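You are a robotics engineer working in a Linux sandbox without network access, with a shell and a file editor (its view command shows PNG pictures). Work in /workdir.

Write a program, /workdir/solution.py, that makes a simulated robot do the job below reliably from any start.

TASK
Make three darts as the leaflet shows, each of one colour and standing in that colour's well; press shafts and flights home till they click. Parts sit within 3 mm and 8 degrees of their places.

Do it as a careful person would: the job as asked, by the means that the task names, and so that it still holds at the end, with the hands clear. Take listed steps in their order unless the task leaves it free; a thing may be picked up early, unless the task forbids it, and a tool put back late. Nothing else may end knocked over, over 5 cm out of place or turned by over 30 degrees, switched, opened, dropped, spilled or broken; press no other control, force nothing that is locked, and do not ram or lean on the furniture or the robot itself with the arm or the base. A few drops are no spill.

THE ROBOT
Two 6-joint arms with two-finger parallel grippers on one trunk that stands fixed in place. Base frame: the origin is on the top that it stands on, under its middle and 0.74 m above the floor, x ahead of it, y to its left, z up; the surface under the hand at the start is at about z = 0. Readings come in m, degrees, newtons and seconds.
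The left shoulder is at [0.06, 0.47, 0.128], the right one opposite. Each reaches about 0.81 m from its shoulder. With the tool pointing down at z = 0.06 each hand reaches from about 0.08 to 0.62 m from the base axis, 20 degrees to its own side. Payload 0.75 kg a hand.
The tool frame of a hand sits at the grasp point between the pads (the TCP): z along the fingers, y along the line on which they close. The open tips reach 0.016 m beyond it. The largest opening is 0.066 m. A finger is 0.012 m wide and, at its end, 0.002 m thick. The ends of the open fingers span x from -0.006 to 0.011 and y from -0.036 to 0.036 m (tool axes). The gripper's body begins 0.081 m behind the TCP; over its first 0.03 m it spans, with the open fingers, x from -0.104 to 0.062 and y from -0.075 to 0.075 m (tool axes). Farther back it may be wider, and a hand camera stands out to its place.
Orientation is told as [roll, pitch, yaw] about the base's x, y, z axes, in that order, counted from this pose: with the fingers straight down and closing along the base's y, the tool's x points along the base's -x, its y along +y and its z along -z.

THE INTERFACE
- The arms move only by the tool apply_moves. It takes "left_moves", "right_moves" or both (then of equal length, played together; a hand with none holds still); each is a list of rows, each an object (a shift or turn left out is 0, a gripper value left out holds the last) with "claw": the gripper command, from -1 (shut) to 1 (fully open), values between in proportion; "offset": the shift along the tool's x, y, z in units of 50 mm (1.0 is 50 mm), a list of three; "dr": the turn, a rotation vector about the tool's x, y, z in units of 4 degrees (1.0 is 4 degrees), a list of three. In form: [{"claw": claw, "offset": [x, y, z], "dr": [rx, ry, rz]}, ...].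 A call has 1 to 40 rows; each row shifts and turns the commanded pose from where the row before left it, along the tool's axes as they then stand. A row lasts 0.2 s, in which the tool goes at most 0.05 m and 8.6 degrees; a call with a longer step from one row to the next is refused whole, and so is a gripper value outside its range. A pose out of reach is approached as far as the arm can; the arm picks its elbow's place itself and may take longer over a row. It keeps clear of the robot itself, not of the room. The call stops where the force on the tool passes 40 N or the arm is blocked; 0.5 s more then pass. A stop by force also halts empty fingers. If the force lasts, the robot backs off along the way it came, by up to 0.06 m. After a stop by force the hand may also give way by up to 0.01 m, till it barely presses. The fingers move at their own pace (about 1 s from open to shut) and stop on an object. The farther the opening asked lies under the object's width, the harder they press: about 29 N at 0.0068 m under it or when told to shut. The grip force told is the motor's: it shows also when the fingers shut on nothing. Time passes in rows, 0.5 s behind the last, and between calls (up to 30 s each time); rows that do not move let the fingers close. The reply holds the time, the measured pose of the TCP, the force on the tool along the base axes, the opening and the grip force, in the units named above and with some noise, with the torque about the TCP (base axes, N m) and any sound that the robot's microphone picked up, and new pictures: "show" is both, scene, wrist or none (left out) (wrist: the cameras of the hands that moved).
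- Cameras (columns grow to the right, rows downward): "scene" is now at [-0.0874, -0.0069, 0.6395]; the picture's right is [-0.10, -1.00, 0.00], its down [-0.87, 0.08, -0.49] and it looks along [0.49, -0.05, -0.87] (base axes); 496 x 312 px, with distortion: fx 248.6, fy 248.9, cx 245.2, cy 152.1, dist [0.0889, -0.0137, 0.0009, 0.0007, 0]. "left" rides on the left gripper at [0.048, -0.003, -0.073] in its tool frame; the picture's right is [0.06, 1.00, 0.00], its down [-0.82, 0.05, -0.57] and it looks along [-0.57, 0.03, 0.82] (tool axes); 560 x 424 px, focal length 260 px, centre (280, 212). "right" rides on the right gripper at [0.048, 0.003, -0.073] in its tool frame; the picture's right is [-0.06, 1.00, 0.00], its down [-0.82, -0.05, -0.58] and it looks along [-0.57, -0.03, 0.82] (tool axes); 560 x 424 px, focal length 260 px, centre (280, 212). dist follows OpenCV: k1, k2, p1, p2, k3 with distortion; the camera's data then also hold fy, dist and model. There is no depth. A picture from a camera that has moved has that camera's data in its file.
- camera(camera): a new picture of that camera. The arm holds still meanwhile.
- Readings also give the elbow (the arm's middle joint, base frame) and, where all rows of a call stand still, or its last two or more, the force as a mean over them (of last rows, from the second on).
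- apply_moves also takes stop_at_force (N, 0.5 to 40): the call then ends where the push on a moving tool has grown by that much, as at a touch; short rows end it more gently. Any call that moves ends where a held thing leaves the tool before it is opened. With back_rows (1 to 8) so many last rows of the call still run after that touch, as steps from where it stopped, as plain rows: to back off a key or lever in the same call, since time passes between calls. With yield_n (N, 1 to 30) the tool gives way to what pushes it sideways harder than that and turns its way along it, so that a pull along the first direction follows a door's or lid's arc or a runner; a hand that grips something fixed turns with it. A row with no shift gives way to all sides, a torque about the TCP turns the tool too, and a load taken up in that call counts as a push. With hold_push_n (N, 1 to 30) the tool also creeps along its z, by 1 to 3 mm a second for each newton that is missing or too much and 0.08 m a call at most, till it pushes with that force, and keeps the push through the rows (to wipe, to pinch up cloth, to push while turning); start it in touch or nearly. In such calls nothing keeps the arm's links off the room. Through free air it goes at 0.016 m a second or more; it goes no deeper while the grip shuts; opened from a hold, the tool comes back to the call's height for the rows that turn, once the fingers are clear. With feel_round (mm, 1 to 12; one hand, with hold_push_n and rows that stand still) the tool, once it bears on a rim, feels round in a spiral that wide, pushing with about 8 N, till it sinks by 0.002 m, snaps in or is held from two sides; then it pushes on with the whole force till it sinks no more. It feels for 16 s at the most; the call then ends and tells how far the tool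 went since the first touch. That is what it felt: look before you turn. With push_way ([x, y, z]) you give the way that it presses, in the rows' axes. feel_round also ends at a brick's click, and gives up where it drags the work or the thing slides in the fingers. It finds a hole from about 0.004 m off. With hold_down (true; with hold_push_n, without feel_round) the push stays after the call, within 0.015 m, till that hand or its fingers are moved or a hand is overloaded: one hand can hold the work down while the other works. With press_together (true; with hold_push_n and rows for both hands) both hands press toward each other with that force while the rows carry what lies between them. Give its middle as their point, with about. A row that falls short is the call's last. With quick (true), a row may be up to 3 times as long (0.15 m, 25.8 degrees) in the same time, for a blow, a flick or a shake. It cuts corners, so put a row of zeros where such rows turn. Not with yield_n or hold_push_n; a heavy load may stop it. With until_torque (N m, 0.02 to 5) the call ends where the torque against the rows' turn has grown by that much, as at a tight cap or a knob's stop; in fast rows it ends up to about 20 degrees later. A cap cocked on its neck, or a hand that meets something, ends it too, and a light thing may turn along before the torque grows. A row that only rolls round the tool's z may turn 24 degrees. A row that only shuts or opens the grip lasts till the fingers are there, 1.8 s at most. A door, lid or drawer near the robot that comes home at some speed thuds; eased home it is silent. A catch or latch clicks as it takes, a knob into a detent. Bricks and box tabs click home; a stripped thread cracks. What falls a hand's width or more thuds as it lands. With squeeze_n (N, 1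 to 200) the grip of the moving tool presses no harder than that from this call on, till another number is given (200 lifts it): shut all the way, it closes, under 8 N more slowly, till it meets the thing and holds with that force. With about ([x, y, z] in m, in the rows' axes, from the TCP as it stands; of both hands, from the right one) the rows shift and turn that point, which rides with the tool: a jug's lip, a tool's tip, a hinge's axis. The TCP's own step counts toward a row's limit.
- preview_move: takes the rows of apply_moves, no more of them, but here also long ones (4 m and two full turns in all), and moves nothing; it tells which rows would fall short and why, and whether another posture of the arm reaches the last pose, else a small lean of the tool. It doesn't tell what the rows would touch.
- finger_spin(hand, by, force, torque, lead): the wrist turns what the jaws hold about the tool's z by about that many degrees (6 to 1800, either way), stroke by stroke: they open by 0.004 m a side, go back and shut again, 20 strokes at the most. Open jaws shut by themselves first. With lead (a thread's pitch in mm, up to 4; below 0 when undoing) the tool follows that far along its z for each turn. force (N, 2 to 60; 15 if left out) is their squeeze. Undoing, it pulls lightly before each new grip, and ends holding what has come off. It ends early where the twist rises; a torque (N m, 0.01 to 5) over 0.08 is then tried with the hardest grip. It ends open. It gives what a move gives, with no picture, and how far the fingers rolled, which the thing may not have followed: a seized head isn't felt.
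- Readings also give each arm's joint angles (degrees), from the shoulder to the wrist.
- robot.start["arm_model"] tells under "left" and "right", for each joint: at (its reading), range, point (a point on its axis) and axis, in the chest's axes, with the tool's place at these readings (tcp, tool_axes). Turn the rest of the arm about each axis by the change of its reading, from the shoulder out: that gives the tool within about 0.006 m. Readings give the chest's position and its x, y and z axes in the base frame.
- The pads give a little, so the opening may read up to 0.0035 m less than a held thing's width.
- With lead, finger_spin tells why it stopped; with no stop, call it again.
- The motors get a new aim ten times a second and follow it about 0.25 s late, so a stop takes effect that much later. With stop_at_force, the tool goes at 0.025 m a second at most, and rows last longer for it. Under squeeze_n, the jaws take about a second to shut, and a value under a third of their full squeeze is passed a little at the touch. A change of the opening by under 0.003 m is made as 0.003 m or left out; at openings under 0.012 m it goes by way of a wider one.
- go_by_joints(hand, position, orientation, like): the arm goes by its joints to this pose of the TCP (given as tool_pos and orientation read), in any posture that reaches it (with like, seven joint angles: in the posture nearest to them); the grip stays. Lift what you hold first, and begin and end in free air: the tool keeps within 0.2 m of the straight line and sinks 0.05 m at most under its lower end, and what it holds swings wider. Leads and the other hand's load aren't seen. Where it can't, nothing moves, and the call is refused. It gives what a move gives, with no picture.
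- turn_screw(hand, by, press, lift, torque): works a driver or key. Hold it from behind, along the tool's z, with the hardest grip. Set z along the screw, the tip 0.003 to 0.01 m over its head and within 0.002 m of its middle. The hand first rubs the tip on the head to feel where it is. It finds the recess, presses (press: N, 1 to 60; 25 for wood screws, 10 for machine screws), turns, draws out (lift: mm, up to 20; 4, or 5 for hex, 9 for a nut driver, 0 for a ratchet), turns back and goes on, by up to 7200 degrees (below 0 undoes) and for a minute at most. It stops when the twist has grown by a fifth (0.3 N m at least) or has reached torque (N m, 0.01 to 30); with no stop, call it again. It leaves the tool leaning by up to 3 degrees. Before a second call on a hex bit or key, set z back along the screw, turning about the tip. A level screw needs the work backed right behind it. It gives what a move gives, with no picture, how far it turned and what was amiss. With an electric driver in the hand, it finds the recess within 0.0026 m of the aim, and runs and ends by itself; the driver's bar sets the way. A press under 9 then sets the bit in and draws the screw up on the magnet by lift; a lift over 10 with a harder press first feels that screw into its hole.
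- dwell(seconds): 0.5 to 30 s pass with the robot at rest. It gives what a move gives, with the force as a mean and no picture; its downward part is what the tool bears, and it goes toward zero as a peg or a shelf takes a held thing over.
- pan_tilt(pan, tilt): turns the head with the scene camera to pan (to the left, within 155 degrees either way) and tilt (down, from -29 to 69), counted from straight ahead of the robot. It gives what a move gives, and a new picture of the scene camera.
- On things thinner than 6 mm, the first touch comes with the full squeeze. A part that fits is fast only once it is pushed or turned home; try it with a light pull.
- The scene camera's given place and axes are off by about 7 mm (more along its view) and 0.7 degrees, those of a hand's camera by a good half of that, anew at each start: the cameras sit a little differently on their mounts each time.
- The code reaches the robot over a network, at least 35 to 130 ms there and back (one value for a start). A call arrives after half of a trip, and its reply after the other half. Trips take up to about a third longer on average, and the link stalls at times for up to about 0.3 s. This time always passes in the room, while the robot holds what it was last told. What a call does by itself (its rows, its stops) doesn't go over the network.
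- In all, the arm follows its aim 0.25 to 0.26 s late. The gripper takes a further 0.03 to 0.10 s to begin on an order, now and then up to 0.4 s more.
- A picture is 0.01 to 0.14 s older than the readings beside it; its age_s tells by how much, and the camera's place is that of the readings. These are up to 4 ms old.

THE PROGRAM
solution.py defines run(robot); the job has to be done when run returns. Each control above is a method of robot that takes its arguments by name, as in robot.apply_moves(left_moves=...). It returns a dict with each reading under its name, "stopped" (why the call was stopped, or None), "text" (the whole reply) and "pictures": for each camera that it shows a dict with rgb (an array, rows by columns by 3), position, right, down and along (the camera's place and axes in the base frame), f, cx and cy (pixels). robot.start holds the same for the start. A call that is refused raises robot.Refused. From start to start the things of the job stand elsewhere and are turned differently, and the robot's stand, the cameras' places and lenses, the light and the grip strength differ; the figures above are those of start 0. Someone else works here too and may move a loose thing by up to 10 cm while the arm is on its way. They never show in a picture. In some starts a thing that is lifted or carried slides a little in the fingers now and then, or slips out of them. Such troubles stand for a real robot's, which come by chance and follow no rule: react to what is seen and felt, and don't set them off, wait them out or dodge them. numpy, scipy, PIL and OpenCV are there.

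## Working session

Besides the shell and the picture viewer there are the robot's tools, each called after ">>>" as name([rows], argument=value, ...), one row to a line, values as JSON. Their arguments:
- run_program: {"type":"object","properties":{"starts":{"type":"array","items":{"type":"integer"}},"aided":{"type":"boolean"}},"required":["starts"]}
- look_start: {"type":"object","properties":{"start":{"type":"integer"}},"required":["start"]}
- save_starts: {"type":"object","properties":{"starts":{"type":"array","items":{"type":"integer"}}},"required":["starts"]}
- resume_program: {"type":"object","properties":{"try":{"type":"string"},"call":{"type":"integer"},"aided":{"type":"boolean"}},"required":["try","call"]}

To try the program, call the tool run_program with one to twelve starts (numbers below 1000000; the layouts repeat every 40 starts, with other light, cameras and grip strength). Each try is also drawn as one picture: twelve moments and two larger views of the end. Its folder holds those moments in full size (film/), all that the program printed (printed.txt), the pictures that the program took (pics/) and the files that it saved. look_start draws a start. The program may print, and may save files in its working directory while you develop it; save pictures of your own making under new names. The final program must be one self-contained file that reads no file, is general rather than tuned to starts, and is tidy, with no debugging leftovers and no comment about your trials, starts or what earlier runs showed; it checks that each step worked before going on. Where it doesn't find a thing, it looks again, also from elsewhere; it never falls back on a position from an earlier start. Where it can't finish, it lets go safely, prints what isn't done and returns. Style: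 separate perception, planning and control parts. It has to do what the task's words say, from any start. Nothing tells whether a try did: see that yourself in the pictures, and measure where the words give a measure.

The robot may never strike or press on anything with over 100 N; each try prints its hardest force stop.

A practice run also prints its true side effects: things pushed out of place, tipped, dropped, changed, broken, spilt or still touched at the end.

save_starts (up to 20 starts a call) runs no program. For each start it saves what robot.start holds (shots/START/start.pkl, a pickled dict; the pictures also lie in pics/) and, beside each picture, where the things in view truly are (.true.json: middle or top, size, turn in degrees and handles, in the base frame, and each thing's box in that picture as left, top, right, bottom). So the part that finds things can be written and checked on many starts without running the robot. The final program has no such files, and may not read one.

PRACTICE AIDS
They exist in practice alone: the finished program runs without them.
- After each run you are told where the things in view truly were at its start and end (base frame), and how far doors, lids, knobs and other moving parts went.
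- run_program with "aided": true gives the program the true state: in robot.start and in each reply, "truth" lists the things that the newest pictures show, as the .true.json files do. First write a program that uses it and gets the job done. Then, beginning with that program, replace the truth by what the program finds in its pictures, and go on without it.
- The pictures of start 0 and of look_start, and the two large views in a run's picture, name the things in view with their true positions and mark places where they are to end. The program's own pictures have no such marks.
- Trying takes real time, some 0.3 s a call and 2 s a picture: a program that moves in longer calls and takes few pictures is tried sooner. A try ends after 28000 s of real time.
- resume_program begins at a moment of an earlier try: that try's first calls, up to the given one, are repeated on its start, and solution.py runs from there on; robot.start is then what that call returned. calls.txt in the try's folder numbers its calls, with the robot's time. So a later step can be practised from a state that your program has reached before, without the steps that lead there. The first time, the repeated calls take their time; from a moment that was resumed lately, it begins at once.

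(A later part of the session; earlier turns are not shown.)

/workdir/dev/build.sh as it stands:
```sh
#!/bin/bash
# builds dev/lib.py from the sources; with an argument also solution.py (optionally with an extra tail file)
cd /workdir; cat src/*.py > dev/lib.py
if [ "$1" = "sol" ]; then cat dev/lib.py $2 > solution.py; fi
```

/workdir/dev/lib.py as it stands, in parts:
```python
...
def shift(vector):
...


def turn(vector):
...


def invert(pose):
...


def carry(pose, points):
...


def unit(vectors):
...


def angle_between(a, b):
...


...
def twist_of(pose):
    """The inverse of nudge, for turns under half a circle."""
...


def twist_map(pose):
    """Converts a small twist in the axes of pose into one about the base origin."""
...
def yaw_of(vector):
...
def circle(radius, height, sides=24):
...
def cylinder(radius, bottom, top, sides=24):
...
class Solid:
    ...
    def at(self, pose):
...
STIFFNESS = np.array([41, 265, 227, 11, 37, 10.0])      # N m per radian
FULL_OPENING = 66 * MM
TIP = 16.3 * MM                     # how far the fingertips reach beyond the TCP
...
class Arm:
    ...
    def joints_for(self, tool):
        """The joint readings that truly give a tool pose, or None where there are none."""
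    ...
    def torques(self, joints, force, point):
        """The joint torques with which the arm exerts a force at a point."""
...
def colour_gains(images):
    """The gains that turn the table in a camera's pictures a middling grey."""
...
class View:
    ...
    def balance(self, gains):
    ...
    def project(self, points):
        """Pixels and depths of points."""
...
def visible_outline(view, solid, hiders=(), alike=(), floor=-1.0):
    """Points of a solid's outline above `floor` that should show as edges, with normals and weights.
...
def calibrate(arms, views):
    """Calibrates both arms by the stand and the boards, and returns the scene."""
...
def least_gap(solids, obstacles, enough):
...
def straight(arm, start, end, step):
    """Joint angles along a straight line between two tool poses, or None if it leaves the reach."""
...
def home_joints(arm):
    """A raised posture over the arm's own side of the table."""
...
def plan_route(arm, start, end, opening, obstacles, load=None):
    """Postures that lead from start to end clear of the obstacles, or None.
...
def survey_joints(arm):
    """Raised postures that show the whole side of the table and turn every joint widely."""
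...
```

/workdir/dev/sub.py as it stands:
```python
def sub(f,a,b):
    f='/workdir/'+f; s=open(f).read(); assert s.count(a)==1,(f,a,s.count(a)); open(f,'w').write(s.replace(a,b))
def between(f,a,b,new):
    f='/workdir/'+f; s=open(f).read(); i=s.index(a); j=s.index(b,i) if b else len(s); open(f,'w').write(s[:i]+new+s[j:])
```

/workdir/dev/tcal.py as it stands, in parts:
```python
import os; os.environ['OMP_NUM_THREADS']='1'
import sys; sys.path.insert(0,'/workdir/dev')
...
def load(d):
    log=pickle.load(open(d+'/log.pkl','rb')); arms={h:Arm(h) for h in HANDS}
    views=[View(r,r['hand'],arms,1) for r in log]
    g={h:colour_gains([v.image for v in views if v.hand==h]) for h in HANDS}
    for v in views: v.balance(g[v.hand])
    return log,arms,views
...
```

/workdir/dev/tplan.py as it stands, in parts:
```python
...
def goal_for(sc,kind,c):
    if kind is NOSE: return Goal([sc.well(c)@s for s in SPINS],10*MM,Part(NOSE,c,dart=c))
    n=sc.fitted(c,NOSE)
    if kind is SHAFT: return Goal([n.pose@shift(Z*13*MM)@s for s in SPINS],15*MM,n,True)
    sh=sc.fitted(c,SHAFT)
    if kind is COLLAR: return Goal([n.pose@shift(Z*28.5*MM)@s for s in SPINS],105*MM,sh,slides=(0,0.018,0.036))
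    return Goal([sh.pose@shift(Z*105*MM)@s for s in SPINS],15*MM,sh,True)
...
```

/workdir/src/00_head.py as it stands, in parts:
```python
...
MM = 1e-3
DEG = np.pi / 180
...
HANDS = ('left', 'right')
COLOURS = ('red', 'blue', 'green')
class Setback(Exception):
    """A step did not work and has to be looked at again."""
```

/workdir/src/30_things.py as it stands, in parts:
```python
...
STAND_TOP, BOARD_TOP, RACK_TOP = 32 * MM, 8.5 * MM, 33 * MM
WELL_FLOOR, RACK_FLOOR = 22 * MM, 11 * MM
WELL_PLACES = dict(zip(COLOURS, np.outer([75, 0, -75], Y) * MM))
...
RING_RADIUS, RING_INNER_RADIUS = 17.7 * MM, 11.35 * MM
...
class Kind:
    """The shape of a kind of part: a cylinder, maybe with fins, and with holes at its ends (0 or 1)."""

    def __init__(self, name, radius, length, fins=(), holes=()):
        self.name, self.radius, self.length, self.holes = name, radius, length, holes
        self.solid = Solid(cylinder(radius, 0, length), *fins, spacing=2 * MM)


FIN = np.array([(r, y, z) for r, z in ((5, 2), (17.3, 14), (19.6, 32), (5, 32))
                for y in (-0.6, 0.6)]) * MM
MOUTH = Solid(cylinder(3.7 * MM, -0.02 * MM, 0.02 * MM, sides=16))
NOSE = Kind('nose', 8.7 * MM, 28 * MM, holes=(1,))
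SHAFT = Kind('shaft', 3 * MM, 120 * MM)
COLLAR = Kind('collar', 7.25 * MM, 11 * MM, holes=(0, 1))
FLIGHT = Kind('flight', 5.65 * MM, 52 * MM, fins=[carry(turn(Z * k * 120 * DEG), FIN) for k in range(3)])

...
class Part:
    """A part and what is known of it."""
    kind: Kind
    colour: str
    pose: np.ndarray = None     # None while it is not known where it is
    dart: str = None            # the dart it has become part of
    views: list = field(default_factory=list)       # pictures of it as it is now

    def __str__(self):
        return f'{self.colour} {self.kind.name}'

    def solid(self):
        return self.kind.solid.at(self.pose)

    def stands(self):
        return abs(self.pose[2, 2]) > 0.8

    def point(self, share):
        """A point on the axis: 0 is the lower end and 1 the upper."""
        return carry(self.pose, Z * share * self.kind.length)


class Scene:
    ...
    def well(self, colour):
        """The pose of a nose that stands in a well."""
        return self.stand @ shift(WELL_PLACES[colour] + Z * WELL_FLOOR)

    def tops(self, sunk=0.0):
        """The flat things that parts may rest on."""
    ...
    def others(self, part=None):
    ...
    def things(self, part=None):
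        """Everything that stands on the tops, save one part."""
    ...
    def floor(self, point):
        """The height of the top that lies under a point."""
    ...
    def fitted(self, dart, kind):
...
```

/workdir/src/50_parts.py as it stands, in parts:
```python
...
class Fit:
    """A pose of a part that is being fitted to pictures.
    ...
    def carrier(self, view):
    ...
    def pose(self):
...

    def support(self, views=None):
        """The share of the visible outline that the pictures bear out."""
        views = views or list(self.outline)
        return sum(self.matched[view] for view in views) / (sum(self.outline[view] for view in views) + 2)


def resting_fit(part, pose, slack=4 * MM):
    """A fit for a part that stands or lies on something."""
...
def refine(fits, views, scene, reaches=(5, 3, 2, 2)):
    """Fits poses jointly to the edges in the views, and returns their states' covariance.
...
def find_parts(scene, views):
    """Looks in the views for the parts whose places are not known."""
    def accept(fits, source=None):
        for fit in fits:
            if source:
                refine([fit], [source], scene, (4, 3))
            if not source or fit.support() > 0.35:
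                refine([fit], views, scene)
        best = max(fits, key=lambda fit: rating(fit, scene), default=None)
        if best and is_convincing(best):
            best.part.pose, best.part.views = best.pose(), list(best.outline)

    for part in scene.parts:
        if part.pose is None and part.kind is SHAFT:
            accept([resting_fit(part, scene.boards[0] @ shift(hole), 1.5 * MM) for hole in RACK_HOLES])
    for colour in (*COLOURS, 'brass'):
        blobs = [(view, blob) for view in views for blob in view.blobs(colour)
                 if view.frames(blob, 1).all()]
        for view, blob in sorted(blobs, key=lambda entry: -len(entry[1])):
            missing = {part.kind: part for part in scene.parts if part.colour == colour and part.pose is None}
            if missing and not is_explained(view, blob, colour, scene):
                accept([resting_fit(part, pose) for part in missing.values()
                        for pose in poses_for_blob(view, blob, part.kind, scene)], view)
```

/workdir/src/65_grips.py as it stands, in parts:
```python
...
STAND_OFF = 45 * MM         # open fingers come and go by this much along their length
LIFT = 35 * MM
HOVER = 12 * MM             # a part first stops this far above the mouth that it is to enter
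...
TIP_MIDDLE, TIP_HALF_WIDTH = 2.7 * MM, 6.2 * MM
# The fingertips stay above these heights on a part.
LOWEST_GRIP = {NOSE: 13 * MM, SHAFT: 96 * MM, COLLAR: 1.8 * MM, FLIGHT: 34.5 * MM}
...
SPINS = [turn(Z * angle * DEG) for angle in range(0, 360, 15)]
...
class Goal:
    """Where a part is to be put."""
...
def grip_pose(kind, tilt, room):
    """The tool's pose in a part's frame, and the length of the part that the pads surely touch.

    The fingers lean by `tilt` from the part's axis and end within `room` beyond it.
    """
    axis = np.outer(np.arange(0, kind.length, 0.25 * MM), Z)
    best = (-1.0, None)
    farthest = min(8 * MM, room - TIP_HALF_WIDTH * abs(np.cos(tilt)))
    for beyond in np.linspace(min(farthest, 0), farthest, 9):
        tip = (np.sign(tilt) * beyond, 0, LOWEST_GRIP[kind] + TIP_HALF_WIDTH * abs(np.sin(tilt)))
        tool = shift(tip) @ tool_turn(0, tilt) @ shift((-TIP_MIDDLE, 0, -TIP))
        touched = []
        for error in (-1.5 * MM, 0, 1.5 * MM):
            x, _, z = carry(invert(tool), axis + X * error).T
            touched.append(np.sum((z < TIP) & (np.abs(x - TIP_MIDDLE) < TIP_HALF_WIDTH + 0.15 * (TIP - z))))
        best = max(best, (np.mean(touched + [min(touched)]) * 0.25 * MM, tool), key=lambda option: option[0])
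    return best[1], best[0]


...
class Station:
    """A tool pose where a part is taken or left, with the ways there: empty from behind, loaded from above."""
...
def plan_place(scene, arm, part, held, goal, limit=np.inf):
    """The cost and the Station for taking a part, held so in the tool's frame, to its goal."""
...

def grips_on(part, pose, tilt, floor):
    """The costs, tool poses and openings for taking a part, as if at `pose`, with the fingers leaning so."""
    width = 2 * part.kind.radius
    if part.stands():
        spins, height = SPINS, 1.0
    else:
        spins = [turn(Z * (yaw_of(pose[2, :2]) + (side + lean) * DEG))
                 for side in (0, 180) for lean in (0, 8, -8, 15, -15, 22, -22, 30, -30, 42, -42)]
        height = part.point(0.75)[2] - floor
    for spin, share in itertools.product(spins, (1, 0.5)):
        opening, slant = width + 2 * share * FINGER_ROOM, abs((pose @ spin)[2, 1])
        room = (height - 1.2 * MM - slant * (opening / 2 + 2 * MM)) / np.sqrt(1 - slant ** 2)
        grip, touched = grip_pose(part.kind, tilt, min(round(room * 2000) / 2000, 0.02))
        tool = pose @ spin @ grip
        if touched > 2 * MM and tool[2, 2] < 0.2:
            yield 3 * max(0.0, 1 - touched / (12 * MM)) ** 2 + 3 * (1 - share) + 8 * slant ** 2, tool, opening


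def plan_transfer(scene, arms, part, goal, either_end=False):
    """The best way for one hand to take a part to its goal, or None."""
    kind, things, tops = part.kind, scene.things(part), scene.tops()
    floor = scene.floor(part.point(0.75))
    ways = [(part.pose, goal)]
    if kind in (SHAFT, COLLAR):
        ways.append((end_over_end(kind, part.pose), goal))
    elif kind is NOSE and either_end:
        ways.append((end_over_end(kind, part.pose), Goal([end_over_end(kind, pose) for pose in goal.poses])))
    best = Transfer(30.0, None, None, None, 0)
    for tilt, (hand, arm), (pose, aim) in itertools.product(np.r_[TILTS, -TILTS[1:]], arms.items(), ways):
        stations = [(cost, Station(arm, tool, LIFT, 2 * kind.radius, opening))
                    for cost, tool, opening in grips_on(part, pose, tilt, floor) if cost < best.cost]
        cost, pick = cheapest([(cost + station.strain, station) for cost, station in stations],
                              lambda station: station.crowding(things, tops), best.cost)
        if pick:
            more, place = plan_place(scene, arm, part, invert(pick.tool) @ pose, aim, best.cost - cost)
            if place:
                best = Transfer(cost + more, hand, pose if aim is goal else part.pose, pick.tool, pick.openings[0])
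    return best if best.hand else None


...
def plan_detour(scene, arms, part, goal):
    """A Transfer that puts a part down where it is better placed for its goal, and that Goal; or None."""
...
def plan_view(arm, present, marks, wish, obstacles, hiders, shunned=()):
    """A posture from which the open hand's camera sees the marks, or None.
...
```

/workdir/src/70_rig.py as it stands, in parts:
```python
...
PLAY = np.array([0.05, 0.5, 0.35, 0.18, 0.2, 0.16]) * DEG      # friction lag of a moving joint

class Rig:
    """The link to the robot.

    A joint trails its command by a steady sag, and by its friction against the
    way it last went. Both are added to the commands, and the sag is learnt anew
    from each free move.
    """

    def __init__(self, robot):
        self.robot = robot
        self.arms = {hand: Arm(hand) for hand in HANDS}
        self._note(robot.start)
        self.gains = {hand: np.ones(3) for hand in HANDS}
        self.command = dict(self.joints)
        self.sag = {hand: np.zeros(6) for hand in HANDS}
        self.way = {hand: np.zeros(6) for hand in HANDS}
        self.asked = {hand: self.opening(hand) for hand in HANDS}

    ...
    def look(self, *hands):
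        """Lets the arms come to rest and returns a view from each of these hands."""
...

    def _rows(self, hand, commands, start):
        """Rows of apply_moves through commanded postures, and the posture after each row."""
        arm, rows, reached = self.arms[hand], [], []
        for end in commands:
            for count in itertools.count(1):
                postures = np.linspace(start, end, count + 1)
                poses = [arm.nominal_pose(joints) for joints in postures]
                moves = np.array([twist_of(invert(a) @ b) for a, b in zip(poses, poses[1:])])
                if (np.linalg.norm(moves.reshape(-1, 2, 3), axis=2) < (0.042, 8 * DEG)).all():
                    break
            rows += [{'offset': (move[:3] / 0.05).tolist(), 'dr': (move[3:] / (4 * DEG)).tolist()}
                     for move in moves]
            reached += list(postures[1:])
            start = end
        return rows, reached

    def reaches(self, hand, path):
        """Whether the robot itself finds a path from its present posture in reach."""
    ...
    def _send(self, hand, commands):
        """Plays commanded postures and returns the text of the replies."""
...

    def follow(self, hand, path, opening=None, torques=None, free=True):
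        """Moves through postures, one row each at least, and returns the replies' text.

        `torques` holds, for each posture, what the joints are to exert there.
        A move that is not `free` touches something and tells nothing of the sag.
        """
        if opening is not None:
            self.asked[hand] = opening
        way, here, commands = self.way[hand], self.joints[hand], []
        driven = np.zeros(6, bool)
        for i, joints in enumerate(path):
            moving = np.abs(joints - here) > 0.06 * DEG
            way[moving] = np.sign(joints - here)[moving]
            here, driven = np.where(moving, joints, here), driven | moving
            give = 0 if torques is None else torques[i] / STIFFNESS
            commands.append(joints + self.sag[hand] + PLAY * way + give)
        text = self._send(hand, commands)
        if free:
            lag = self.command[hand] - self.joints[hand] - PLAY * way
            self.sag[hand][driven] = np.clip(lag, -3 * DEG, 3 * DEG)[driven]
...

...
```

```bash
cd /workdir && cat > tmp/e.py <<'E'
from sub import *
sub('src/65_grips.py','def grips_on(part, pose, tilt, floor)','def grips_on(part, pose, tilt, floors)')
sub('src/65_grips.py','''        spins, height = SPINS, 1.0
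''','''        spins, heights = SPINS, [1.0]
''')
sub('src/65_grips.py','''        height = part.point(0.75)[2] - floor
    for spin, share in itertools.product(spins, (1, 0.5)):''','''        heights = [part.point(0.75)[2] - floor for floor in floors]
    for spin, share, height in itertools.product(spins, (1, 0.5), heights):''')
sub('src/65_grips.py','    floor = scene.floor(part.point(0.75))','    floors = {scene.floor(part.point(0.75) + aside) for aside in circle(18 * MM, 0, 12)}')
sub('src/65_grips.py','tilt, floor) if','tilt, floors) if')
sub('src/30_things.py','''    views: list = field(default_factory=list)       # pictures of it as it is now
''','''    views: list = field(default_factory=list)       # the best pictures of it as it is now
    hand: str = None            # the hand that carries it
    held: np.ndarray = None     # its pose in that hand's tool frame
''')
sub('src/30_things.py','''NOSE = Kind(''','''WELL = Kind('well', RING_RADIUS, 0.05 * MM)     # seen by its painted ring
NOSE = Kind(''')
sub('src/30_things.py','''        """The pose of a nose that stands in a well."""
        return self.stand @ shift(WELL_PLACES[colour] + Z * WELL_FLOOR)
''','''        return Part(WELL, colour, self.stand @ shift(WELL_PLACES[colour] + Z * STAND_TOP), dart=colour)

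    def missing(self):
        return [part for part in self.parts if part.pose is None and not part.hand]
''')
sub('src/50_parts.py','''            best.part.pose, best.part.views = best.pose(), list(best.outline)

    for part in scene.parts:
        if part.pose is None and part.kind is SHAFT:''','''            best.adopt()

    for part in scene.missing():
        if part.kind is SHAFT:''')
sub('src/50_parts.py','''for part in scene.parts if part.colour == colour and part.pose is None}''','''for part in scene.missing() if part.colour == colour}''')
sub('src/50_parts.py','''    def support(self''','''    def adopt(self):
        """Gives the part the fitted pose."""
        if self.hand:
            self.part.held = self.pose()
        else:
            self.part.pose, self.part.views = self.pose(), [view for view, _ in self.matched.most_common(5)]

    def support(self''')
open('/workdir/src/50_parts.py','a').write('''def confirm(part, views, scene):
    """Refines a resting part's pose by new views: True if they show it there, False if not, else None."""
    fit = resting_fit(part, part.pose)
    refine([fit], views, scene)
    if sum(fit.outline.values()) < 8:
        return None
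    if fit.support() < 0.4:
        return False
    refine([fit], part.views + views, scene, (3, 2))
    if fit.support(views) < 0.4:
        return False
    fit.adopt()
    return True


def held_fits(part):
    """Fits for a carried part: as it was last known, and as it may have slid or swung since."""
    axis = part.held[:3, 2]
    pivot = shift(part.held[:3, 3] + axis * ((TIP - 6 * MM) * Z - part.held[:3, 3]) @ np.outer(axis, [1, 1, 1])[:, 0]
                  ) if False else shift(carry(part.held, Z * (LOWEST_GRIP[part.kind] + 6 * MM)))
    return pivot


''')
between('src/50_parts.py','def held_fits',None,'''def held_fit(part, slide=0.0, swing=0.0):
    """A fit for a carried part, which may have slid along its axis and swung between the pads."""
    pivot = shift(carry(part.held, Z * (part.kind.lowest_grip + 6 * MM)) * (1, 0, 1))
    start = pivot @ turn(Y * swing) @ invert(pivot) @ part.held @ shift(Z * slide)
    spread = np.array([2 * MM, 0.3 * MM, 2 * MM, 0.7 * DEG, 4 * DEG, 0.7 * DEG])
    if part.kind is FLIGHT:
        pivot[:3, :3] = start[:3, :3] @ turn(Z * (yaw_of(start[1, :2]) - 90 * DEG))[:3, :3]
        spread[5] = 10 * DEG
    return Fit(part, start, pivot, spread, part.hand)


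def measure_held(part, views, scene):
    """Updates how a part sits in the fingers, and tells whether the views show it there."""
    fits = []
    for slide, swing in sorted(itertools.product((0, 6, -6), (0, 7, -7, 16, -16, 28, -28)), key=np.linalg.norm):
        fits.append(held_fit(part, slide * MM, swing * DEG))
        refine(fits[-1:], views, scene, (7, 4, 3, 2))
        if fits[-1].support() > 0.7:
            break
    best = max(fits, key=lambda fit: sum(fit.matched.values()) * fit.support())
    if best.support() > 0.45:
        best.adopt()
    return best.support() > 0.45


def measure_alignment(part, target, views, scene):
    """Fits a carried part together with what it is to enter.

    Returns the covariance of the level offset between its lower end and the mouth.
    """
    carried, resting = held_fit(part), resting_fit(target, target.pose, 1.2 * MM)
    covariance = refine([carried, resting], views, scene)
    for fit in (carried, resting):
        if fit.support() < 0.4:
            raise Setback(f'the {fit.part} is not seen where it should be')
        fit.adopt()
    tool = carried.carrier(views[-1])
    rows = [np.c_[np.eye(3), np.cross(np.eye(3), point).T] @ twist_map(pivot) for point, pivot in (
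        (carry(tool, part.held[:3, 3]), tool @ carried.pivot), (target.point(1), resting.pivot))]
    offset = np.c_[rows[0], -rows[1]][:2]
    return offset @ covariance @ offset.T


''')
sub('src/30_things.py','''    """The shape of a kind of part: a cylinder, maybe with fins, and with holes at its ends (0 or 1)."""

    def __init__(self, name, radius, length, fins=(), holes=()):
        self.name, self.radius, self.length, self.holes = name, radius, length, holes
''','''    """The shape of a kind of part: a cylinder, maybe with fins, and with holes at its ends (0 or 1).

    The fingertips hold it no lower than `lowest_grip`.
    """

    def __init__(self, name, radius, length, lowest_grip=0.0, fins=(), holes=()):
        self.name, self.radius, self.length = name, radius, length
        self.lowest_grip, self.holes = lowest_grip, holes
''')
sub('src/30_things.py',"28 * MM, holes","28 * MM, 13 * MM, holes"); sub('src/30_things.py',"3 * MM, 120 * MM)","3 * MM, 120 * MM, 96 * MM)")
sub('src/30_things.py',"11 * MM, holes","11 * MM, 1.8 * MM, holes"); sub('src/30_things.py',"52 * MM, fins=","52 * MM, 34.5 * MM,\n              fins=")
between('src/65_grips.py','# The fingertips stay','TILTS =','')
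sub('src/65_grips.py','LOWEST_GRIP[kind]','kind.lowest_grip')
sub('dev/tplan.py',"Goal([sc.well(c)@s for s in SPINS],10*MM,Part(NOSE,c,dart=c))","Goal([sc.well(c).pose@shift(-Z*0.01)@s for s in SPINS],10*MM,sc.well(c))")

# rig
between('src/70_rig.py','    def follow(',None,'''    def follow(self, hand, path, opening=None, torques=None, touching=False):
        """Moves through postures, one row each at least, and returns the replies' text.

        `torques` holds, for each posture, what the joints are to exert there.
        After a move that ends `touching` something, the readings tell nothing of the sag.
        """
        if opening is not None:
            self.asked[hand] = opening
        way, commands = self.way[hand], []
        if not self.touching[hand]:
            self.aim[hand] = self.joints[hand]
            self.sag[hand] = np.clip(self.command[hand] - self.joints[hand] - PLAY * way, -3 * DEG, 3 * DEG)
        self.touching[hand], here = touching, self.aim[hand]
        for i, joints in enumerate(path):
            moving = np.abs(joints - here) > 0.05 * DEG
            way[moving] = np.sign(joints - here)[moving]
            here = np.where(moving, joints, here)
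            give = 0 if torques is None else torques[i] / STIFFNESS
            commands.append(joints + self.sag[hand] + PLAY * way + give)
        self.aim[hand] = path[-1]
        return self._send(hand, commands)

    def glide(self, hand, tool, step=12 * MM, **how):
        """Moves the tool to a pose along a straight line."""
        arm = self.arms[hand]
        path = straight(arm, arm.pose(self.aim[hand]) if self.touching[hand] else self.tool(hand), tool, step)
        if path is None:
            raise Setback(f'the {hand} hand cannot reach that far')
        return self.follow(hand, path, **how)

    def settle(self, hand, tool, point, tolerance):
        """Brings the tool to a pose, and a point that it carries (in its frame) to within a tolerance.

        Small misses are mended mostly by the wrist, whose steps are the finest.
        """
        arm, place = self.arms[hand], carry(tool, point)
        self.glide(hand, tool)
        for _ in range(5):
            miss = (place - carry(self.tool(hand), point)) * (1, 1, 0.4)
            dbg('   settle', miss / MM * (1, 1, 2.5))
            if np.linalg.norm(miss) < tolerance:
                return
            if np.linalg.norm(miss) > 2 * MM:
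                self.glide(hand, tool)
                continue
            levers = np.array([arm.torques(self.joints[hand], axis, place) for axis in (X, Y, 0.4 * Z)])
            scaled = levers * FINE_STEPS
            step = scaled.T @ np.linalg.solve(scaled @ scaled.T + np.diag([0.01, 0.01, 0.09]) * MM ** 2, miss)
            self.follow(hand, [self.joints[hand] + step * FINE_STEPS])

    def grip(self, hand, opening):
        """Sets the fingers, the arm staying as it is, and returns the opening reached."""
        self.asked[hand] = opening
        self._send(hand, [self.command[hand]])
        return self.opening(hand)


''')
sub('src/70_rig.py','''        self.sag = {''','''        self.aim = dict(self.joints)
        self.touching = dict.fromkeys(HANDS, False)
        self.sag = {''')
sub('src/70_rig.py','''

class Rig''','''FINE_STEPS = np.array([0.06, 0.02, 0.04, 0.3, 0.3, 0.1]) * DEG


class Rig''')
sub('src/70_rig.py','''    def _rows(self''','''    def balance(self, views):
        """Sets each camera's white balance by these views, and applies it to them."""
        for hand in HANDS:
            own = [view for view in views if view.hand == hand]
            gains = colour_gains([view.image for view in own])
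            self.gains[hand] = self.gains[hand] * gains
            for view in own:
                view.balance(gains)

    def _rows(self''')
E
PYTHONPATH=dev python tmp/e.py
cat > src/80_job.py <<'E'
# =============================================================================
# The job
# =============================================================================

SOCKET_DEPTH = {SHAFT: 15 * MM, FLIGHT: 15 * MM}


def partner(hand):
    return HANDS[1 - HANDS.index(hand)]


def goal_for(scene, kind, dart):
    """Where a dart's part of some kind belongs."""
    if kind is NOSE:
        target, depth = scene.well(dart), STAND_TOP - WELL_FLOOR
    elif kind is COLLAR:
        target = scene.fitted(dart, SHAFT)
        depth = SHAFT.length - SOCKET_DEPTH[SHAFT] - MM
    else:
        target, depth = scene.fitted(dart, NOSE if kind is SHAFT else SHAFT), SOCKET_DEPTH[kind]
    seat = target.pose @ shift(Z * (target.kind.length - depth))
    return Goal([seat @ spin for spin in SPINS], depth, target, kind in SOCKET_DEPTH,
                (0, 18 * MM, 36 * MM) if kind is COLLAR else (0,))


class Job:
    def __init__(self, robot):
        self.rig = Rig(robot)
        self.arms = self.rig.arms
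        self.scene = None

    # ---- getting about ----

    def load(self, hand):
        return next((part for part in self.scene.parts if part.hand == hand), None)

    def obstacles(self, hand):
        """Everything that a hand has to keep clear of, the other arm and its load included."""
        other = partner(hand)
        solids = self.scene.things() + self.scene.tops() + self.rig.solids(other)
        if load := self.load(other):
            solids.append(load.kind.solid.at(self.rig.tool(other) @ load.held))
        return solids

    def make_room(self, hand, postures):
        """Sends the other hand home if it is in the way of these postures."""
        solids = [solid for joints in postures for solid in self.arms[hand].solids(joints, FULL_OPENING)]
        if least_gap(solids, self.rig.solids(partner(hand)), 30 * MM) < 30 * MM:
            self.go_home(partner(hand))

    def go_home(self, hand):
        self.travel(hand, home_joints(self.arms[hand]), alone=True)

    def travel(self, hand, joints, opening=None, alone=False):
        """Takes a hand to a posture. Unless it is to manage alone, the other hand makes way if need be."""
        rig, load = self.rig, self.load(hand)
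        widest = max(rig.opening(hand), opening or 0)
        route = plan_route(self.arms[hand], rig.joints[hand], joints, widest, self.obstacles(hand),
                           load and load.kind.solid.at(load.held))
        if route and rig.reaches(hand, route):
            dbg('  travel', hand, len(route), joints / DEG)
            rig.follow(hand, route, opening)
        elif alone or self.load(partner(hand)):
            raise Setback(f'the {hand} hand finds no clear way')
        else:
            self.go_home(partner(hand))
            self.travel(hand, joints, opening, alone=True)

    # ---- looking ----

    def survey(self):
        """Photographs the table from above, calibrates the arms and finds everything."""
        rig, views = self.rig, []
        rig.follow('right', [home_joints(self.arms['right'])])
        for hand in HANDS:
            for joints in survey_joints(self.arms[hand]):
                if rig.reaches(hand, [joints]):
                    rig.follow(hand, [joints])
                    views += rig.look(hand)
        rig.balance(views)
        self.scene = calibrate(self.arms, views)
        find_parts(self.scene, views)

    def aim_camera(self, hand, marks, wish, subject=None, reserved=(), shunned=()):
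        """Takes an empty hand to where it sees the marks; tells whether there was such a place."""
        scene, shunned = self.scene, list(shunned)
        hiders = scene.things(subject) + scene.tops(sunk=MM) + self.rig.solids(partner(hand))
        for _ in range(4):
            joints = plan_view(self.arms[hand], self.rig.joints[hand], marks, wish,
                               self.obstacles(hand) + list(reserved), hiders, shunned)
            if joints is None:
                break
            try:
                self.travel(hand, joints, FULL_OPENING, alone=True)
                return True
            except Setback:
                shunned.append(joints)
        return False

    # ---- handling ----

    def pick(self, part, transfer):
        rig, hand, arm = self.rig, transfer.hand, self.arms[transfer.hand]
        station = Station(arm, transfer.tool, LIFT, 2 * part.kind.radius, transfer.opening)
        self.make_room(hand, station.postures)
        self.travel(hand, station.postures[1], transfer.opening)
        planned = part.pose
        if not confirm(part, rig.look(hand), self.scene):
            part.pose = None
            raise Setback(f'the {part} is not where it was')
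        correction = part.pose @ invert(planned)
        tool = correction @ transfer.tool
        dbg('  pick correction', (tool - transfer.tool)[:3, 3] / MM, twist_of(correction)[3:] / DEG)
        rig.glide(hand, tool @ shift(-Z * 9 * MM))
        rig.settle(hand, tool, Z * TIP, 0.8 * MM)
        held = invert(rig.tool(hand)) @ correction @ transfer.pose
        opening = rig.grip(hand, 0)
        dbg('  grip', opening / MM, rig.reply[hand + '_grip_force'])
        if not -4.5 * MM < opening - 2 * part.kind.radius < 2 * MM:
            raise Setback(f'the fingers missed the {part}')
        pivot = shift(carry(held, Z * (part.kind.lowest_grip + 6 * MM)))
        squared = turn(np.cross(held[:3, 2], unit(held[:3, 2] * (1, 0, 1))))
        part.held = shift(pivot[:3, 3] * (1, 0, 1)) @ squared @ invert(pivot) @ held
        part.hand, part.pose, part.views = hand, None, []
        rig.touching[hand] = True
        rig.glide(hand, shift(Z * LIFT) @ rig.tool(hand))

    def aligned(self, part, goal, height):
        """The tool pose that holds a carried part in line with its target, some way above the mouth."""
        carried = self.rig.tool(part.hand) @ part.held
        mouth = goal.target.pose @ shift(Z * (goal.target.kind.length + height))
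        spin = yaw_of((invert(mouth) @ carried)[:, 0])
        return mouth @ turn(Z * spin) @ invert(part.held)

    def line_up(self, part, goal, station):
        """Brings a part just above its mouth by what both cameras see."""
        rig, hand, target = self.rig, part.hand, goal.target
        watcher = partner(hand)
        reserved = [solid for joints in station.postures for solid in self.arms[hand].solids(joints, 0.03)]
        marks = np.vstack([carry(rig.tool(hand) @ part.held, cylinder(part.kind.radius, 0, 8 * MM, 6)),
                           carry(target.pose, circle(target.kind.radius, target.kind.length, 12))])
        unsure, height, earlier, visited = rig.tool(hand)[:3, 1], HOVER, [], []
        across = np.cross(unsure, Z)

        def wish(eye):
            return 4 * (unit(eye[:2]) @ unit(across[:2])) ** 2 + 3 * unit(eye)[2] ** 2 + (np.linalg.norm(eye) / 0.17) ** 2

        self.aim_camera(watcher, marks, wish, target, reserved)
        for _ in range(6):
            views = rig.look(hand, watcher)
            if not measure_held(part, views, self.scene):
                raise Setback(f'the {part} is not seen in the fingers')
            covariance = measure_alignment(part, target, earlier + views, self.scene)
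            variances, directions = np.linalg.eigh(covariance)
            offset = carry(rig.tool(hand), part.held[:3, 3]) - target.point(1)
            lean = angle_between((rig.tool(hand) @ part.held)[:3, 2], target.pose[:3, 2])
            dbg('  line up', offset / MM, 'lean %.1f' % (lean / DEG), 'sd', np.sqrt(variances) / MM, watch=(part, target, views))
            if variances[1] > (0.6 * MM) ** 2 and len(visited) < 2:
                across = directions[:, 1]
                visited.append(rig.joints[watcher])
                earlier.append(views[1])
                self.aim_camera(watcher, marks, wish, target, reserved, visited)
                continue
            if height < HOVER and np.linalg.norm(offset[:2]) < 0.6 * MM and lean < 1.5 * DEG:
                return
            height = 4 * MM if np.linalg.norm(offset[:2]) < 5 * MM and lean < 4 * DEG else HOVER
            rig.settle(hand, self.aligned(part, goal, height), part.held[:3, 3], 0.35 * MM)

    def place(self, part, goal):
        rig, hand, arm = self.rig, part.hand, self.arms[part.hand]
        _, station = plan_place(self.scene, arm, part, part.held, goal)
        if station is None:
            raise Setback(f'the {part} cannot be put in place as it is held')
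        self.make_room(hand, station.postures)
        seated = station.tool @ part.held
        if goal.target:
            drop = goal.target.point(1)[2] - seated[2, 3]
            self.travel(hand, arm.joints_for(shift(Z * (drop + HOVER)) @ station.tool))
            self.line_up(part, goal, station)
            self.insert(part, goal, drop)
        else:
            self.travel(hand, station.postures[-1])
            rig.glide(hand, shift(Z * 8 * MM) @ station.tool)
            rig.settle(hand, station.tool, part.held[:3, 3], MM)
        seated = rig.tool(hand) @ part.held
        rig.touching[hand] = True
        rig.grip(hand, station.openings[0])
        part.hand, part.pose = None, seated
        rig.glide(hand, rig.tool(hand) @ shift(-Z * STAND_OFF))
        if goal.target:
            part.pose = goal.poses[0] @ turn(Z * yaw_of((invert(goal.poses[0]) @ seated)[:, 0]))
            part.dart = goal.target.dart
            views = rig.look(hand, partner(hand))
            fit = resting_fit(part, part.pose)
            fit.spread[2] = 4 * MM
            refine([fit], views, self.scene, (8, 5, 3, 2))
            fit.adopt()
            dbg('  placed', fit.support(), fit.state[:3] / MM, fit.state[3:] / DEG, 'top', part.point(1) / MM, watch=(part, goal.target, views))

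    def insert(self, part, goal, drop):
        rig, hand, arm = self.rig, part.hand, self.arms[part.hand]

        def note(text):
            end = carry(rig.tool(hand), part.held[:3, 3]) - goal.target.point(1)
            dbg('   in', end / MM, rig.reply[hand + '_contact_force'], [line for line in text.split('\n') if 'sound' in line.lower() or 'click' in line.lower()])
            return end
        start = rig.tool(hand)
        height = note('')[2]
        depths = [6 * MM, drop] if not goal.pressed else np.arange(3, 22, 3) * MM
        for depth in depths:
            end = note(rig.glide(hand, shift(-goal.target.pose[:3, 2] * (height + depth)) @ start, 3 * MM if depth < 0.03 else 10 * MM, touching=True))
            if depth + end[2] > 3.5 * MM:
                break
        if goal.pressed:
            joints = arm.joints_for(shift(-goal.target.pose[:3, 2] * (height - end[2])) @ start)
            for force in (5, 10, 15, 20, 25, 30, 0):
                text = rig.follow(hand, [joints], torques=[arm.torques(joints, -force * Z, goal.target.point(1))], touching=True)
                dbg('   force', force)
                note(text)
                if 'click' in text:
                    note(rig.follow(hand, [joints], touching=True))
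                    break

    def fit_part(self, kind, dart):
        scene = self.scene
        goal = goal_for(scene, kind, dart)
        loose = [part for part in scene.others()
                 if part.kind is kind and not part.dart and part.colour in (dart, 'brass')]
        plans = [(plan_transfer(scene, self.arms, part, goal), part) for part in loose]
        transfer, part = min(plans, key=lambda plan: plan[0].cost if plan[0] else np.inf)
        if transfer is None or transfer.cost > 9:
            first, spare = plan_detour(scene, self.arms, part, goal)
            self.pick(part, first)
            self.place(part, spare)
            transfer = plan_transfer(scene, self.arms, part, goal)
        dbg(part, 'by', transfer.hand, 'cost %.1f' % transfer.cost, 'tilt', angle_between(transfer.tool[:3, 2], -transfer.pose[:3, 2]) / DEG)
        self.pick(part, transfer)
        self.place(part, goal)


def run(robot):
    job = Job(robot)
    job.survey()
    for kind in (NOSE, SHAFT, COLLAR, FLIGHT):
        for dart in COLOURS[::-1]:
            job.fit_part(kind, dart)
    for hand in HANDS:
        job.go_home(hand)
E
cat > dev/tail.py <<'E'

# ---------------- development only ----------------
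import pickle, time, traceback
np.set_printoptions(precision=1, suppress=True, linewidth=200)
_LOG = []; _TILES = []; _STATE = {}; _OUT = []
def dbg(*a, watch=None):
    r = _LOG[-1][2] if _LOG else {}
    _OUT.append('%4d %5.1f ' % (len(_LOG), _STATE.get('clock', 0)) + ' '.join('%.2f' % x if isinstance(x, float) else str(x) for x in a))
    if watch:
        part, target, views = watch
        for v in views:
            sol = [p.kind.solid.at(v.tools[p.hand] @ p.held if p.hand else p.pose) for p in (part, target) if p is not None and (p.hand or p.pose is not None)]
            c = v.project(target.point(1) if target is not None and target.pose is not None else sol[0].centre)[0]; R, S = 55, 2
            c = np.clip(c, (R, R - 20), v.size - R)
            M = np.array([[S, 0, (R - c[0]) * S], [0, S, (R - c[1]) * S]])
            t = cv2.warpAffine(v.image[..., ::-1], M, (2 * R * S, 2 * R * S), flags=cv2.INTER_CUBIC)
            for so in sol:
                for q in v.project(visible_outline(v, so)[0])[0]:
                    x, y = (M @ np.r_[q, 1]).round().astype(int)
                    if 0 <= x < 2 * R * S and 0 <= y < 2 * R * S: t[y, x] = 255
            cv2.putText(t, '%d %s' % (len(_LOG), v.hand[0]), (2, 14), 0, 0.5, (0, 255, 255), 1); _TILES.append(t)
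class _Proxy:
    def __init__(self, robot): self._r = robot; self.start = robot.start; self.Refused = robot.Refused
    def __getattr__(self, name):
        f = getattr(self._r, name)
        def call(**k):
            r = f(**k); _LOG.append((name, k, r)); _STATE['clock'] = r.get('clock', _STATE.get('clock', 0)) or 0
            return r
        return call
_run = run
def run(robot):
    t = time.process_time()
    try: _run(_Proxy(robot))
    except BaseException: _OUT.append(traceback.format_exc()); print(traceback.format_exc()[-600:])
    _OUT.append('cpu %.0f s, clock %.0f' % (time.process_time() - t, _STATE['clock']))
    open('trace.txt', 'w').write('\n'.join(_OUT) + '\n')
    pickle.dump((robot.start, _LOG), open('log.pkl', 'wb'))
    for k in range(0, len(_TILES), 48):
        T = _TILES[k:k + 48]; T += [T[0] * 0] * (-len(T) % 8)
        cv2.imwrite('tiles%d.png' % (k // 48), np.vstack([np.hstack(T[i:i + 8]) for i in range(0, len(T), 8)]))
E
dev/build.sh sol dev/tail.py; python -c "import solution"
```

```text
(no output)
```

>>> run_program(starts=[7], aided=true)

```text
start 7: the program ran to its end; ended at 100 s after 85 calls; force stops 0; side effects: dt tip green is still touched; picture: runs/016_start7/film.png
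truly, at the start (base frame, m): dart stand middle [0.299, -0.002, 0.016], turned -82.0 degrees; red dart nose middle [0.211, 0.289, 0.023], turned 94.0 degrees; brass collar middle [0.412, 0.097, 0.006], turned -40.0 degrees; blue dart nose middle [0.383, 0.361, 0.023], turned 157.0 degrees; green dart nose middle [0.199, 0.013, 0.014], turned 62.0 degrees; brass collar middle [0.272, -0.396, 0.007], turned 4.0 degrees; red dart shaft middle [0.379, 0.195, 0.071], turned -91.0 degrees; red dart flight middle [0.208, -0.278, 0.023], turned -28.0 degrees; blue dart shaft middle [0.381, 0.324, 0.071], turned -91.0 degrees; blue dart flight middle [0.419, -0.145, 0.014], turned 46.0 degrees; green dart shaft middle [0.38, 0.259, 0.071], turned -91.0 degrees; green dart flight middle [0.354, -0.325, 0.023], turned -76.0 degrees; shaft board middle [0.32, 0.261, 0.017], turned -91.0 degrees; flight board middle [0.312, -0.271, 0.011], turned -91.0 degrees; dart leaflet middle [0.562, -0.009, 0.133], turned -91.0 degrees
truly, at the end (base frame, m): dart stand middle [0.299, -0.002, 0.016], turned -82.0 degrees; red dart nose middle [0.211, 0.289, 0.023], turned 94.0 degrees; blue dart nose middle [0.383, 0.361, 0.023], turned 157.0 degrees; brass collar middle [0.215, -0.189, 0.015], turned -10.0 degrees; green dart nose middle [0.309, -0.077, 0.053], turned -6.0 degrees; brass collar middle [0.272, -0.396, 0.007], turned 4.0 degrees; red dart shaft middle [0.379, 0.195, 0.071], turned -91.0 degrees; red dart flight middle [0.208, -0.278, 0.023], turned -28.0 degrees; blue dart shaft middle [0.381, 0.324, 0.071], turned -91.0 degrees; blue dart flight middle [0.419, -0.145, 0.014], turned 46.0 degrees; green dart shaft middle [0.38, 0.259, 0.071], turned -91.0 degrees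; green dart flight middle [0.354, -0.325, 0.023], turned -76.0 degrees; dart leaflet middle [0.562, -0.009, 0.133], turned -91.0 degrees; flight board middle [0.312, -0.271, 0.011], turned -91.0 degrees; shaft board middle [0.32, 0.261, 0.017], turned -91.0 degrees
e 1793, in run
    job.fit_part(kind, dart)
    ~~~~~~~~~~~~^^^^^^^^^^^^
  File "solution.py", line 1785, in fit_part
    self.place(part, goal)
    ~~~~~~~~~~^^^^^^^^^^^^
  File "solution.py", line 1726, in place
    self.line_up(part, goal, station)
    ~~~~~~~~~~~~^^^^^^^^^^^^^^^^^^^^^
  File "solution.py", line 1700, in line_up
    covariance = measure_alignment(part, target, earlier + views, self.scene)
  File "solution.py", line 1054, in measure_alignment
    raise Setback(f'the {fit.part} is not seen where it should be')
<run_path>.Setback: the green well is not seen where it should be
```

```bash
cd /workdir && wc -l src/*; cat runs/016_start7/trace.txt | head -20; tail -1 runs/016_start7/trace.txt; python tmp/up.py tmp/m.png 1 2 $(ls runs/016_start7/pics/*.png | tail -2)
```

```text
   32 src/00_head.py
  157 src/10_geometry.py
  133 src/20_arm.py
  120 src/30_things.py
  176 src/40_pictures.py
  169 src/45_calibration.py
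  275 src/50_parts.py
   98 src/60_routes.py
  235 src/65_grips.py
  152 src/70_rig.py
  248 src/80_job.py
 1795 total
  55  61.1 green nose by right cost 0.0 tilt 0.00
  56  61.1   travel right 1 [73.9 32.8 71.7 -0.2 74.6 30.1]
  58  72.6   pick correction [-0.6 -0.9 -1.7] [ 0.1 -0.4  0. ]
  60  74.9    settle [-1.1  0.3 -0.1]
  61  75.7    settle [ 0.8 -0.   1.1]
  62  76.5    settle [-0.3  0.5  1.4]
  63  77.3    settle [-0.3  0.6  1.6]
  64  78.1    settle [-0.3  0.1  1.8]
  65  79.3   grip 17.10 23.70
  67  80.5   travel right 2 [57.3 25.5 84.5 -0.2 69.2 81.1]
  69  83.8   travel left 2 [-41.2  31.2  70.  -31.   75.4  84.2]
  71  88.4   line up [ 2.4  0.6 15.2] lean 1.5 sd [0.4 0.4]
  72  89.3    settle [0.8 0.2 0.4]
  73  90.1    settle [ 0.5 -0.   0.3]
  74  90.9    settle [-1.4 -0.7  1.2]
  75  91.7    settle [1.6 1.7 1. ]
  76  92.5    settle [ 0.2 -0.3  0.6]
  78  94.1   line up [0.2 0.1 3.5] lean 2.0 sd [0.4 0.6]
  79  95.2    settle [-1.2 -1.1 -0.6]
  80  96.0    settle [ 0.7  0.8 -0.6]
cpu 9 s, clock 100
```

View /workdir/tmp/m.png

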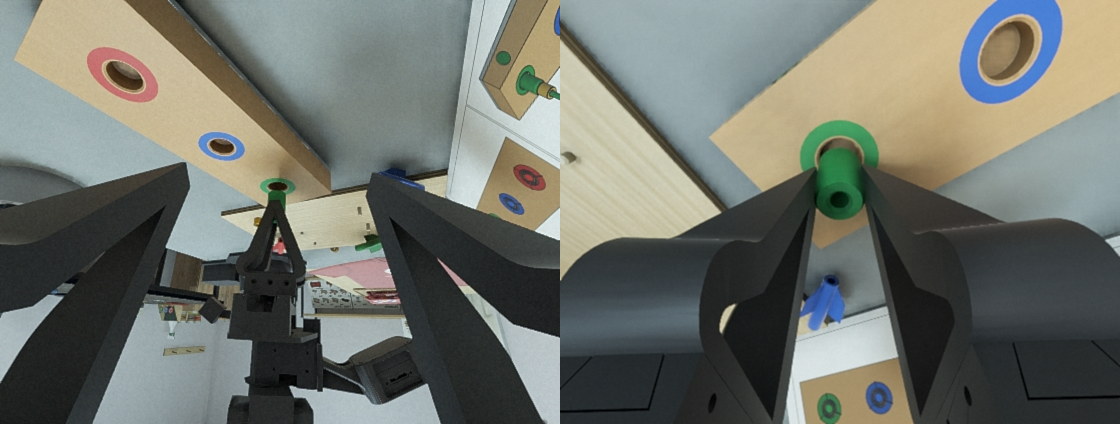

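```bash
cd /workdir && cat > dev/replay.py <<'E'
"""Replays a logged try through the run's own (or the present) program."""
import os; os.environ['OMP_NUM_THREADS']='1'
import sys,pickle,types,numpy as np
np.set_printoptions(precision=1,suppress=True,linewidth=220)
class End(BaseException): pass
class Fake:
    class Refused(Exception): pass
    def __init__(s,d,upto=10**9): s.start,s.log=pickle.load(open(d+'/log.pkl','rb')); s.i=0; s.upto=min(upto,len(s.log))
    def __getattr__(s,name):
        def call(**k):
            if s.i>=s.upto: raise End()
            n,a,r=s.log[s.i]; s.i+=1
            if n!=name: print('replay mismatch at',s.i,n,name); raise End()
            return r
        return call
def module(path):
    m=types.ModuleType('sol'); sys.modules['sol']=m; exec(compile(open(path).read(),path,'exec'),m.__dict__); return m
def replay(d,m=None,upto=10**9):
    m=m or module(d+'/solution.py'); f=Fake(d,upto); J=[]
    oi=m.Job.__init__
    def init(self,r): oi(self,r); J.append(self)
    m.Job.__init__=init; m.fake=f
    try: m._run(m._Proxy(f))
    except End: pass
    except m.Setback as e: print('Setback',e)
    return m,J[0]
E
cat > tmp/r1.py <<'E'
import sys; sys.path.insert(0,'dev')
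from replay import *
d=sys.argv[1]; m=module(d+'/solution.py'); np.set_printoptions(precision=2)
os_=m.Rig._send
def send(self,hand,cmds):
    c0,j0,w0=self.command[hand].copy(),self.joints[hand].copy(),W.get(hand,np.zeros(6))
    t=os_(self,hand,cmds); W[hand]=self.way[hand].copy()
    if np.abs(self.command[hand]-c0).max()<3*m.DEG: print(m.fake.i,hand[0],'want',(self.aim[hand]-j0)/m.DEG,'dc',(self.command[hand]-c0)/m.DEG,'dq',(self.joints[hand]-j0)/m.DEG,''.join('R' if a!=b else '.' for a,b in zip(w0,W[hand])))
    return t
W={}; m.Rig._send=send
m,job=replay(d,m)
print('\n'.join(m._OUT[-6:]))
E
python tmp/r1.py runs/016_start7
```

```text
60 r want [ 0.12  0.68  0.97  0.08 -1.46 -0.19] dc [ 0.22  0.68  0.97  0.08 -1.46 -0.51] dq [ 0.03  0.53  1.22 -0.   -1.75 -0.25] R....R
61 r want [ 0.02  0.    0.    0.25 -0.    0.  ] dc [ 0.02  0.    0.    0.25 -0.    0.  ] dq [ 0.03  0.13  0.01  0.44 -0.03 -0.04] ......
62 r want [-0.02 -0.01 -0.01 -0.17 -0.03  0.  ] dc [-0.02 -0.01 -0.01 -0.53 -0.03  0.  ] dq [-0.04 -0.01  0.08 -0.24 -0.05 -0.14] ...R..
63 r want [ 0.01 -0.01 -0.02  0.09 -0.08 -0.  ] dc [ 0.01 -0.01 -0.02  0.45 -0.08 -0.  ] dq [ 0.03  0.03 -0.01 -0.09  0.03 -0.03] ...R..
64 r want [ 0.01 -0.01 -0.02  0.11 -0.1  -0.  ] dc [ 0.01 -0.01 -0.02  0.11 -0.1  -0.  ] dq [-0.03 -0.02  0.07  0.13 -0.24  0.02] ......
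65 r want [ 0.04  0.01 -0.09 -0.03  0.14 -0.02] dc [0. 0. 0. 0. 0. 0.] dq [-0.    0.03 -0.01  0.05  0.07 -0.03] ......
73 r want [-0.01 -0.   -0.01 -0.13 -0.15  0.  ] dc [-0.01 -0.   -0.01 -0.49 -0.15  0.  ] dq [ 0.02 -0.02  0.01 -0.09 -0.11 -0.05] ...R..
74 r want [-0.01 -0.   -0.01 -0.09 -0.06  0.  ] dc [-0.01 -0.   -0.01 -0.09 -0.06  0.  ] dq [-0.04 -0.04  0.26 -0.22 -0.76 -0.07] ......
75 r want [ 0.01 -0.01 -0.01  0.18  0.34 -0.  ] dc [ 0.01 -0.01 -0.01  0.54  0.74 -0.  ] dq [-0.03 -0.05  0.02  0.39  0.9  -0.17] ...RR.
76 r want [ 0.01 -0.09 -0.05 -0.14 -0.47  0.27] dc [ 0.01 -0.09 -0.05 -0.5  -0.87  0.59] dq [ 0.04 -0.04  0.01 -0.12 -0.59  0.38] ...RRR
77 r want [-0.01 -0.   -0.01 -0.07  0.04 -0.  ] dc [-0.01 -0.   -0.01 -0.07  0.04 -0.  ] dq [-0.01  0.   -0.02  0.    0.02 -0.01] ......
79 r want [ 1.   -0.24  0.29 -2.21 -0.27  1.87] dc [ 1.1  -0.24  0.29 -2.21 -0.27  1.87] dq [ 0.97 -0.35  0.35 -2.28 -0.71  1.93] R.....
80 r want [ 0.01  0.    0.02  0.11  0.37 -0.  ] dc [ 0.01  0.    0.02  0.47  0.77 -0.  ] dq [ 0.08  0.03 -0.08 -0.02  0.76  0.6 ] ...RR.
81 r want [-0.    0.    0.   -0.03 -0.26  0.  ] dc [-0.    0.    0.   -0.03 -0.66  0.  ] dq [ 0.01 -0.04  0.03  0.13  0.02 -0.54] ....R.
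82 r want [-0.01  0.    0.   -0.15 -0.31  0.  ] dc [-0.01  0.    0.   -0.51 -0.31  0.  ] dq [-0.01  0.03 -0.11 -0.31 -0.06  0.11] ...R..
83 r want [ 0.01  0.01  0.01  0.12 -0.11  0.  ] dc [ 0.01  0.01  0.01  0.48 -0.11  0.  ] dq [ 0.01 -0.07  0.1   0.2  -0.71  0.03] ...R..
84 r want [-0.07  0.16 -0.01  0.07  0.44 -0.24] dc [-0.17  1.16 -0.01  0.07  0.84 -0.56] dq [-0.01 -0.01  0.04  0.04  0.48 -0.02] RR..RR
Setback the green well is not seen where it should be
  78  94.1   line up [0.16 0.12 3.49] lean 2.0 sd [0.35 0.58]
  79  95.2    settle [-1.23 -1.09 -0.6 ]
  80  96.0    settle [ 0.66  0.81 -0.63]
  81  96.8    settle [ 1.22  0.69 -0.83]
  82  97.6    settle [-0.25  0.62 -1.12]
  83  98.4    settle [-0.75 -1.84 -1.3 ]
```

View /workdir/runs/016_start7/tiles0.png

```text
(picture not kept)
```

```bash
cd /workdir && sed -n 70,76p runs/016_start7/calls.txt | cut -c1-250; cat > tmp/exp1.py <<'E'
def dbg(*a,**k): pass
def run(robot):
    import pickle
    rig=Rig(robot); h='right'; out=[]
    rig.asked[h]=0
    q0=rig.joints[h].copy(); c0=q0.copy()
    def go(dc,tag):
        rig._send(h,[rig.command[h]+dc]); out.append((tag,(rig.command[h]-c0)/DEG,(rig.joints[h]-q0)/DEG,rig.reply[h+'_joint angles'],rig.reply[h+'_contact_force']))
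    for i in range(5): go(np.zeros(6),'zero')
    for j in (4,3,2,0,5):
        for s in [1]*12+[-1]*12:
            go(np.eye(6)[j]*s*0.08*DEG,'j%d'%j)
    pickle.dump(out,open('out.pkl','wb'))
E
dev/build.sh sol tmp/exp1.py
```

```text
70 87.6 s apply_moves
71 88.4 s apply_moves
72 89.3 s apply_moves
73 90.1 s apply_moves
74 90.9 s apply_moves
75 91.7 s apply_moves
76 92.5 s apply_moves
```

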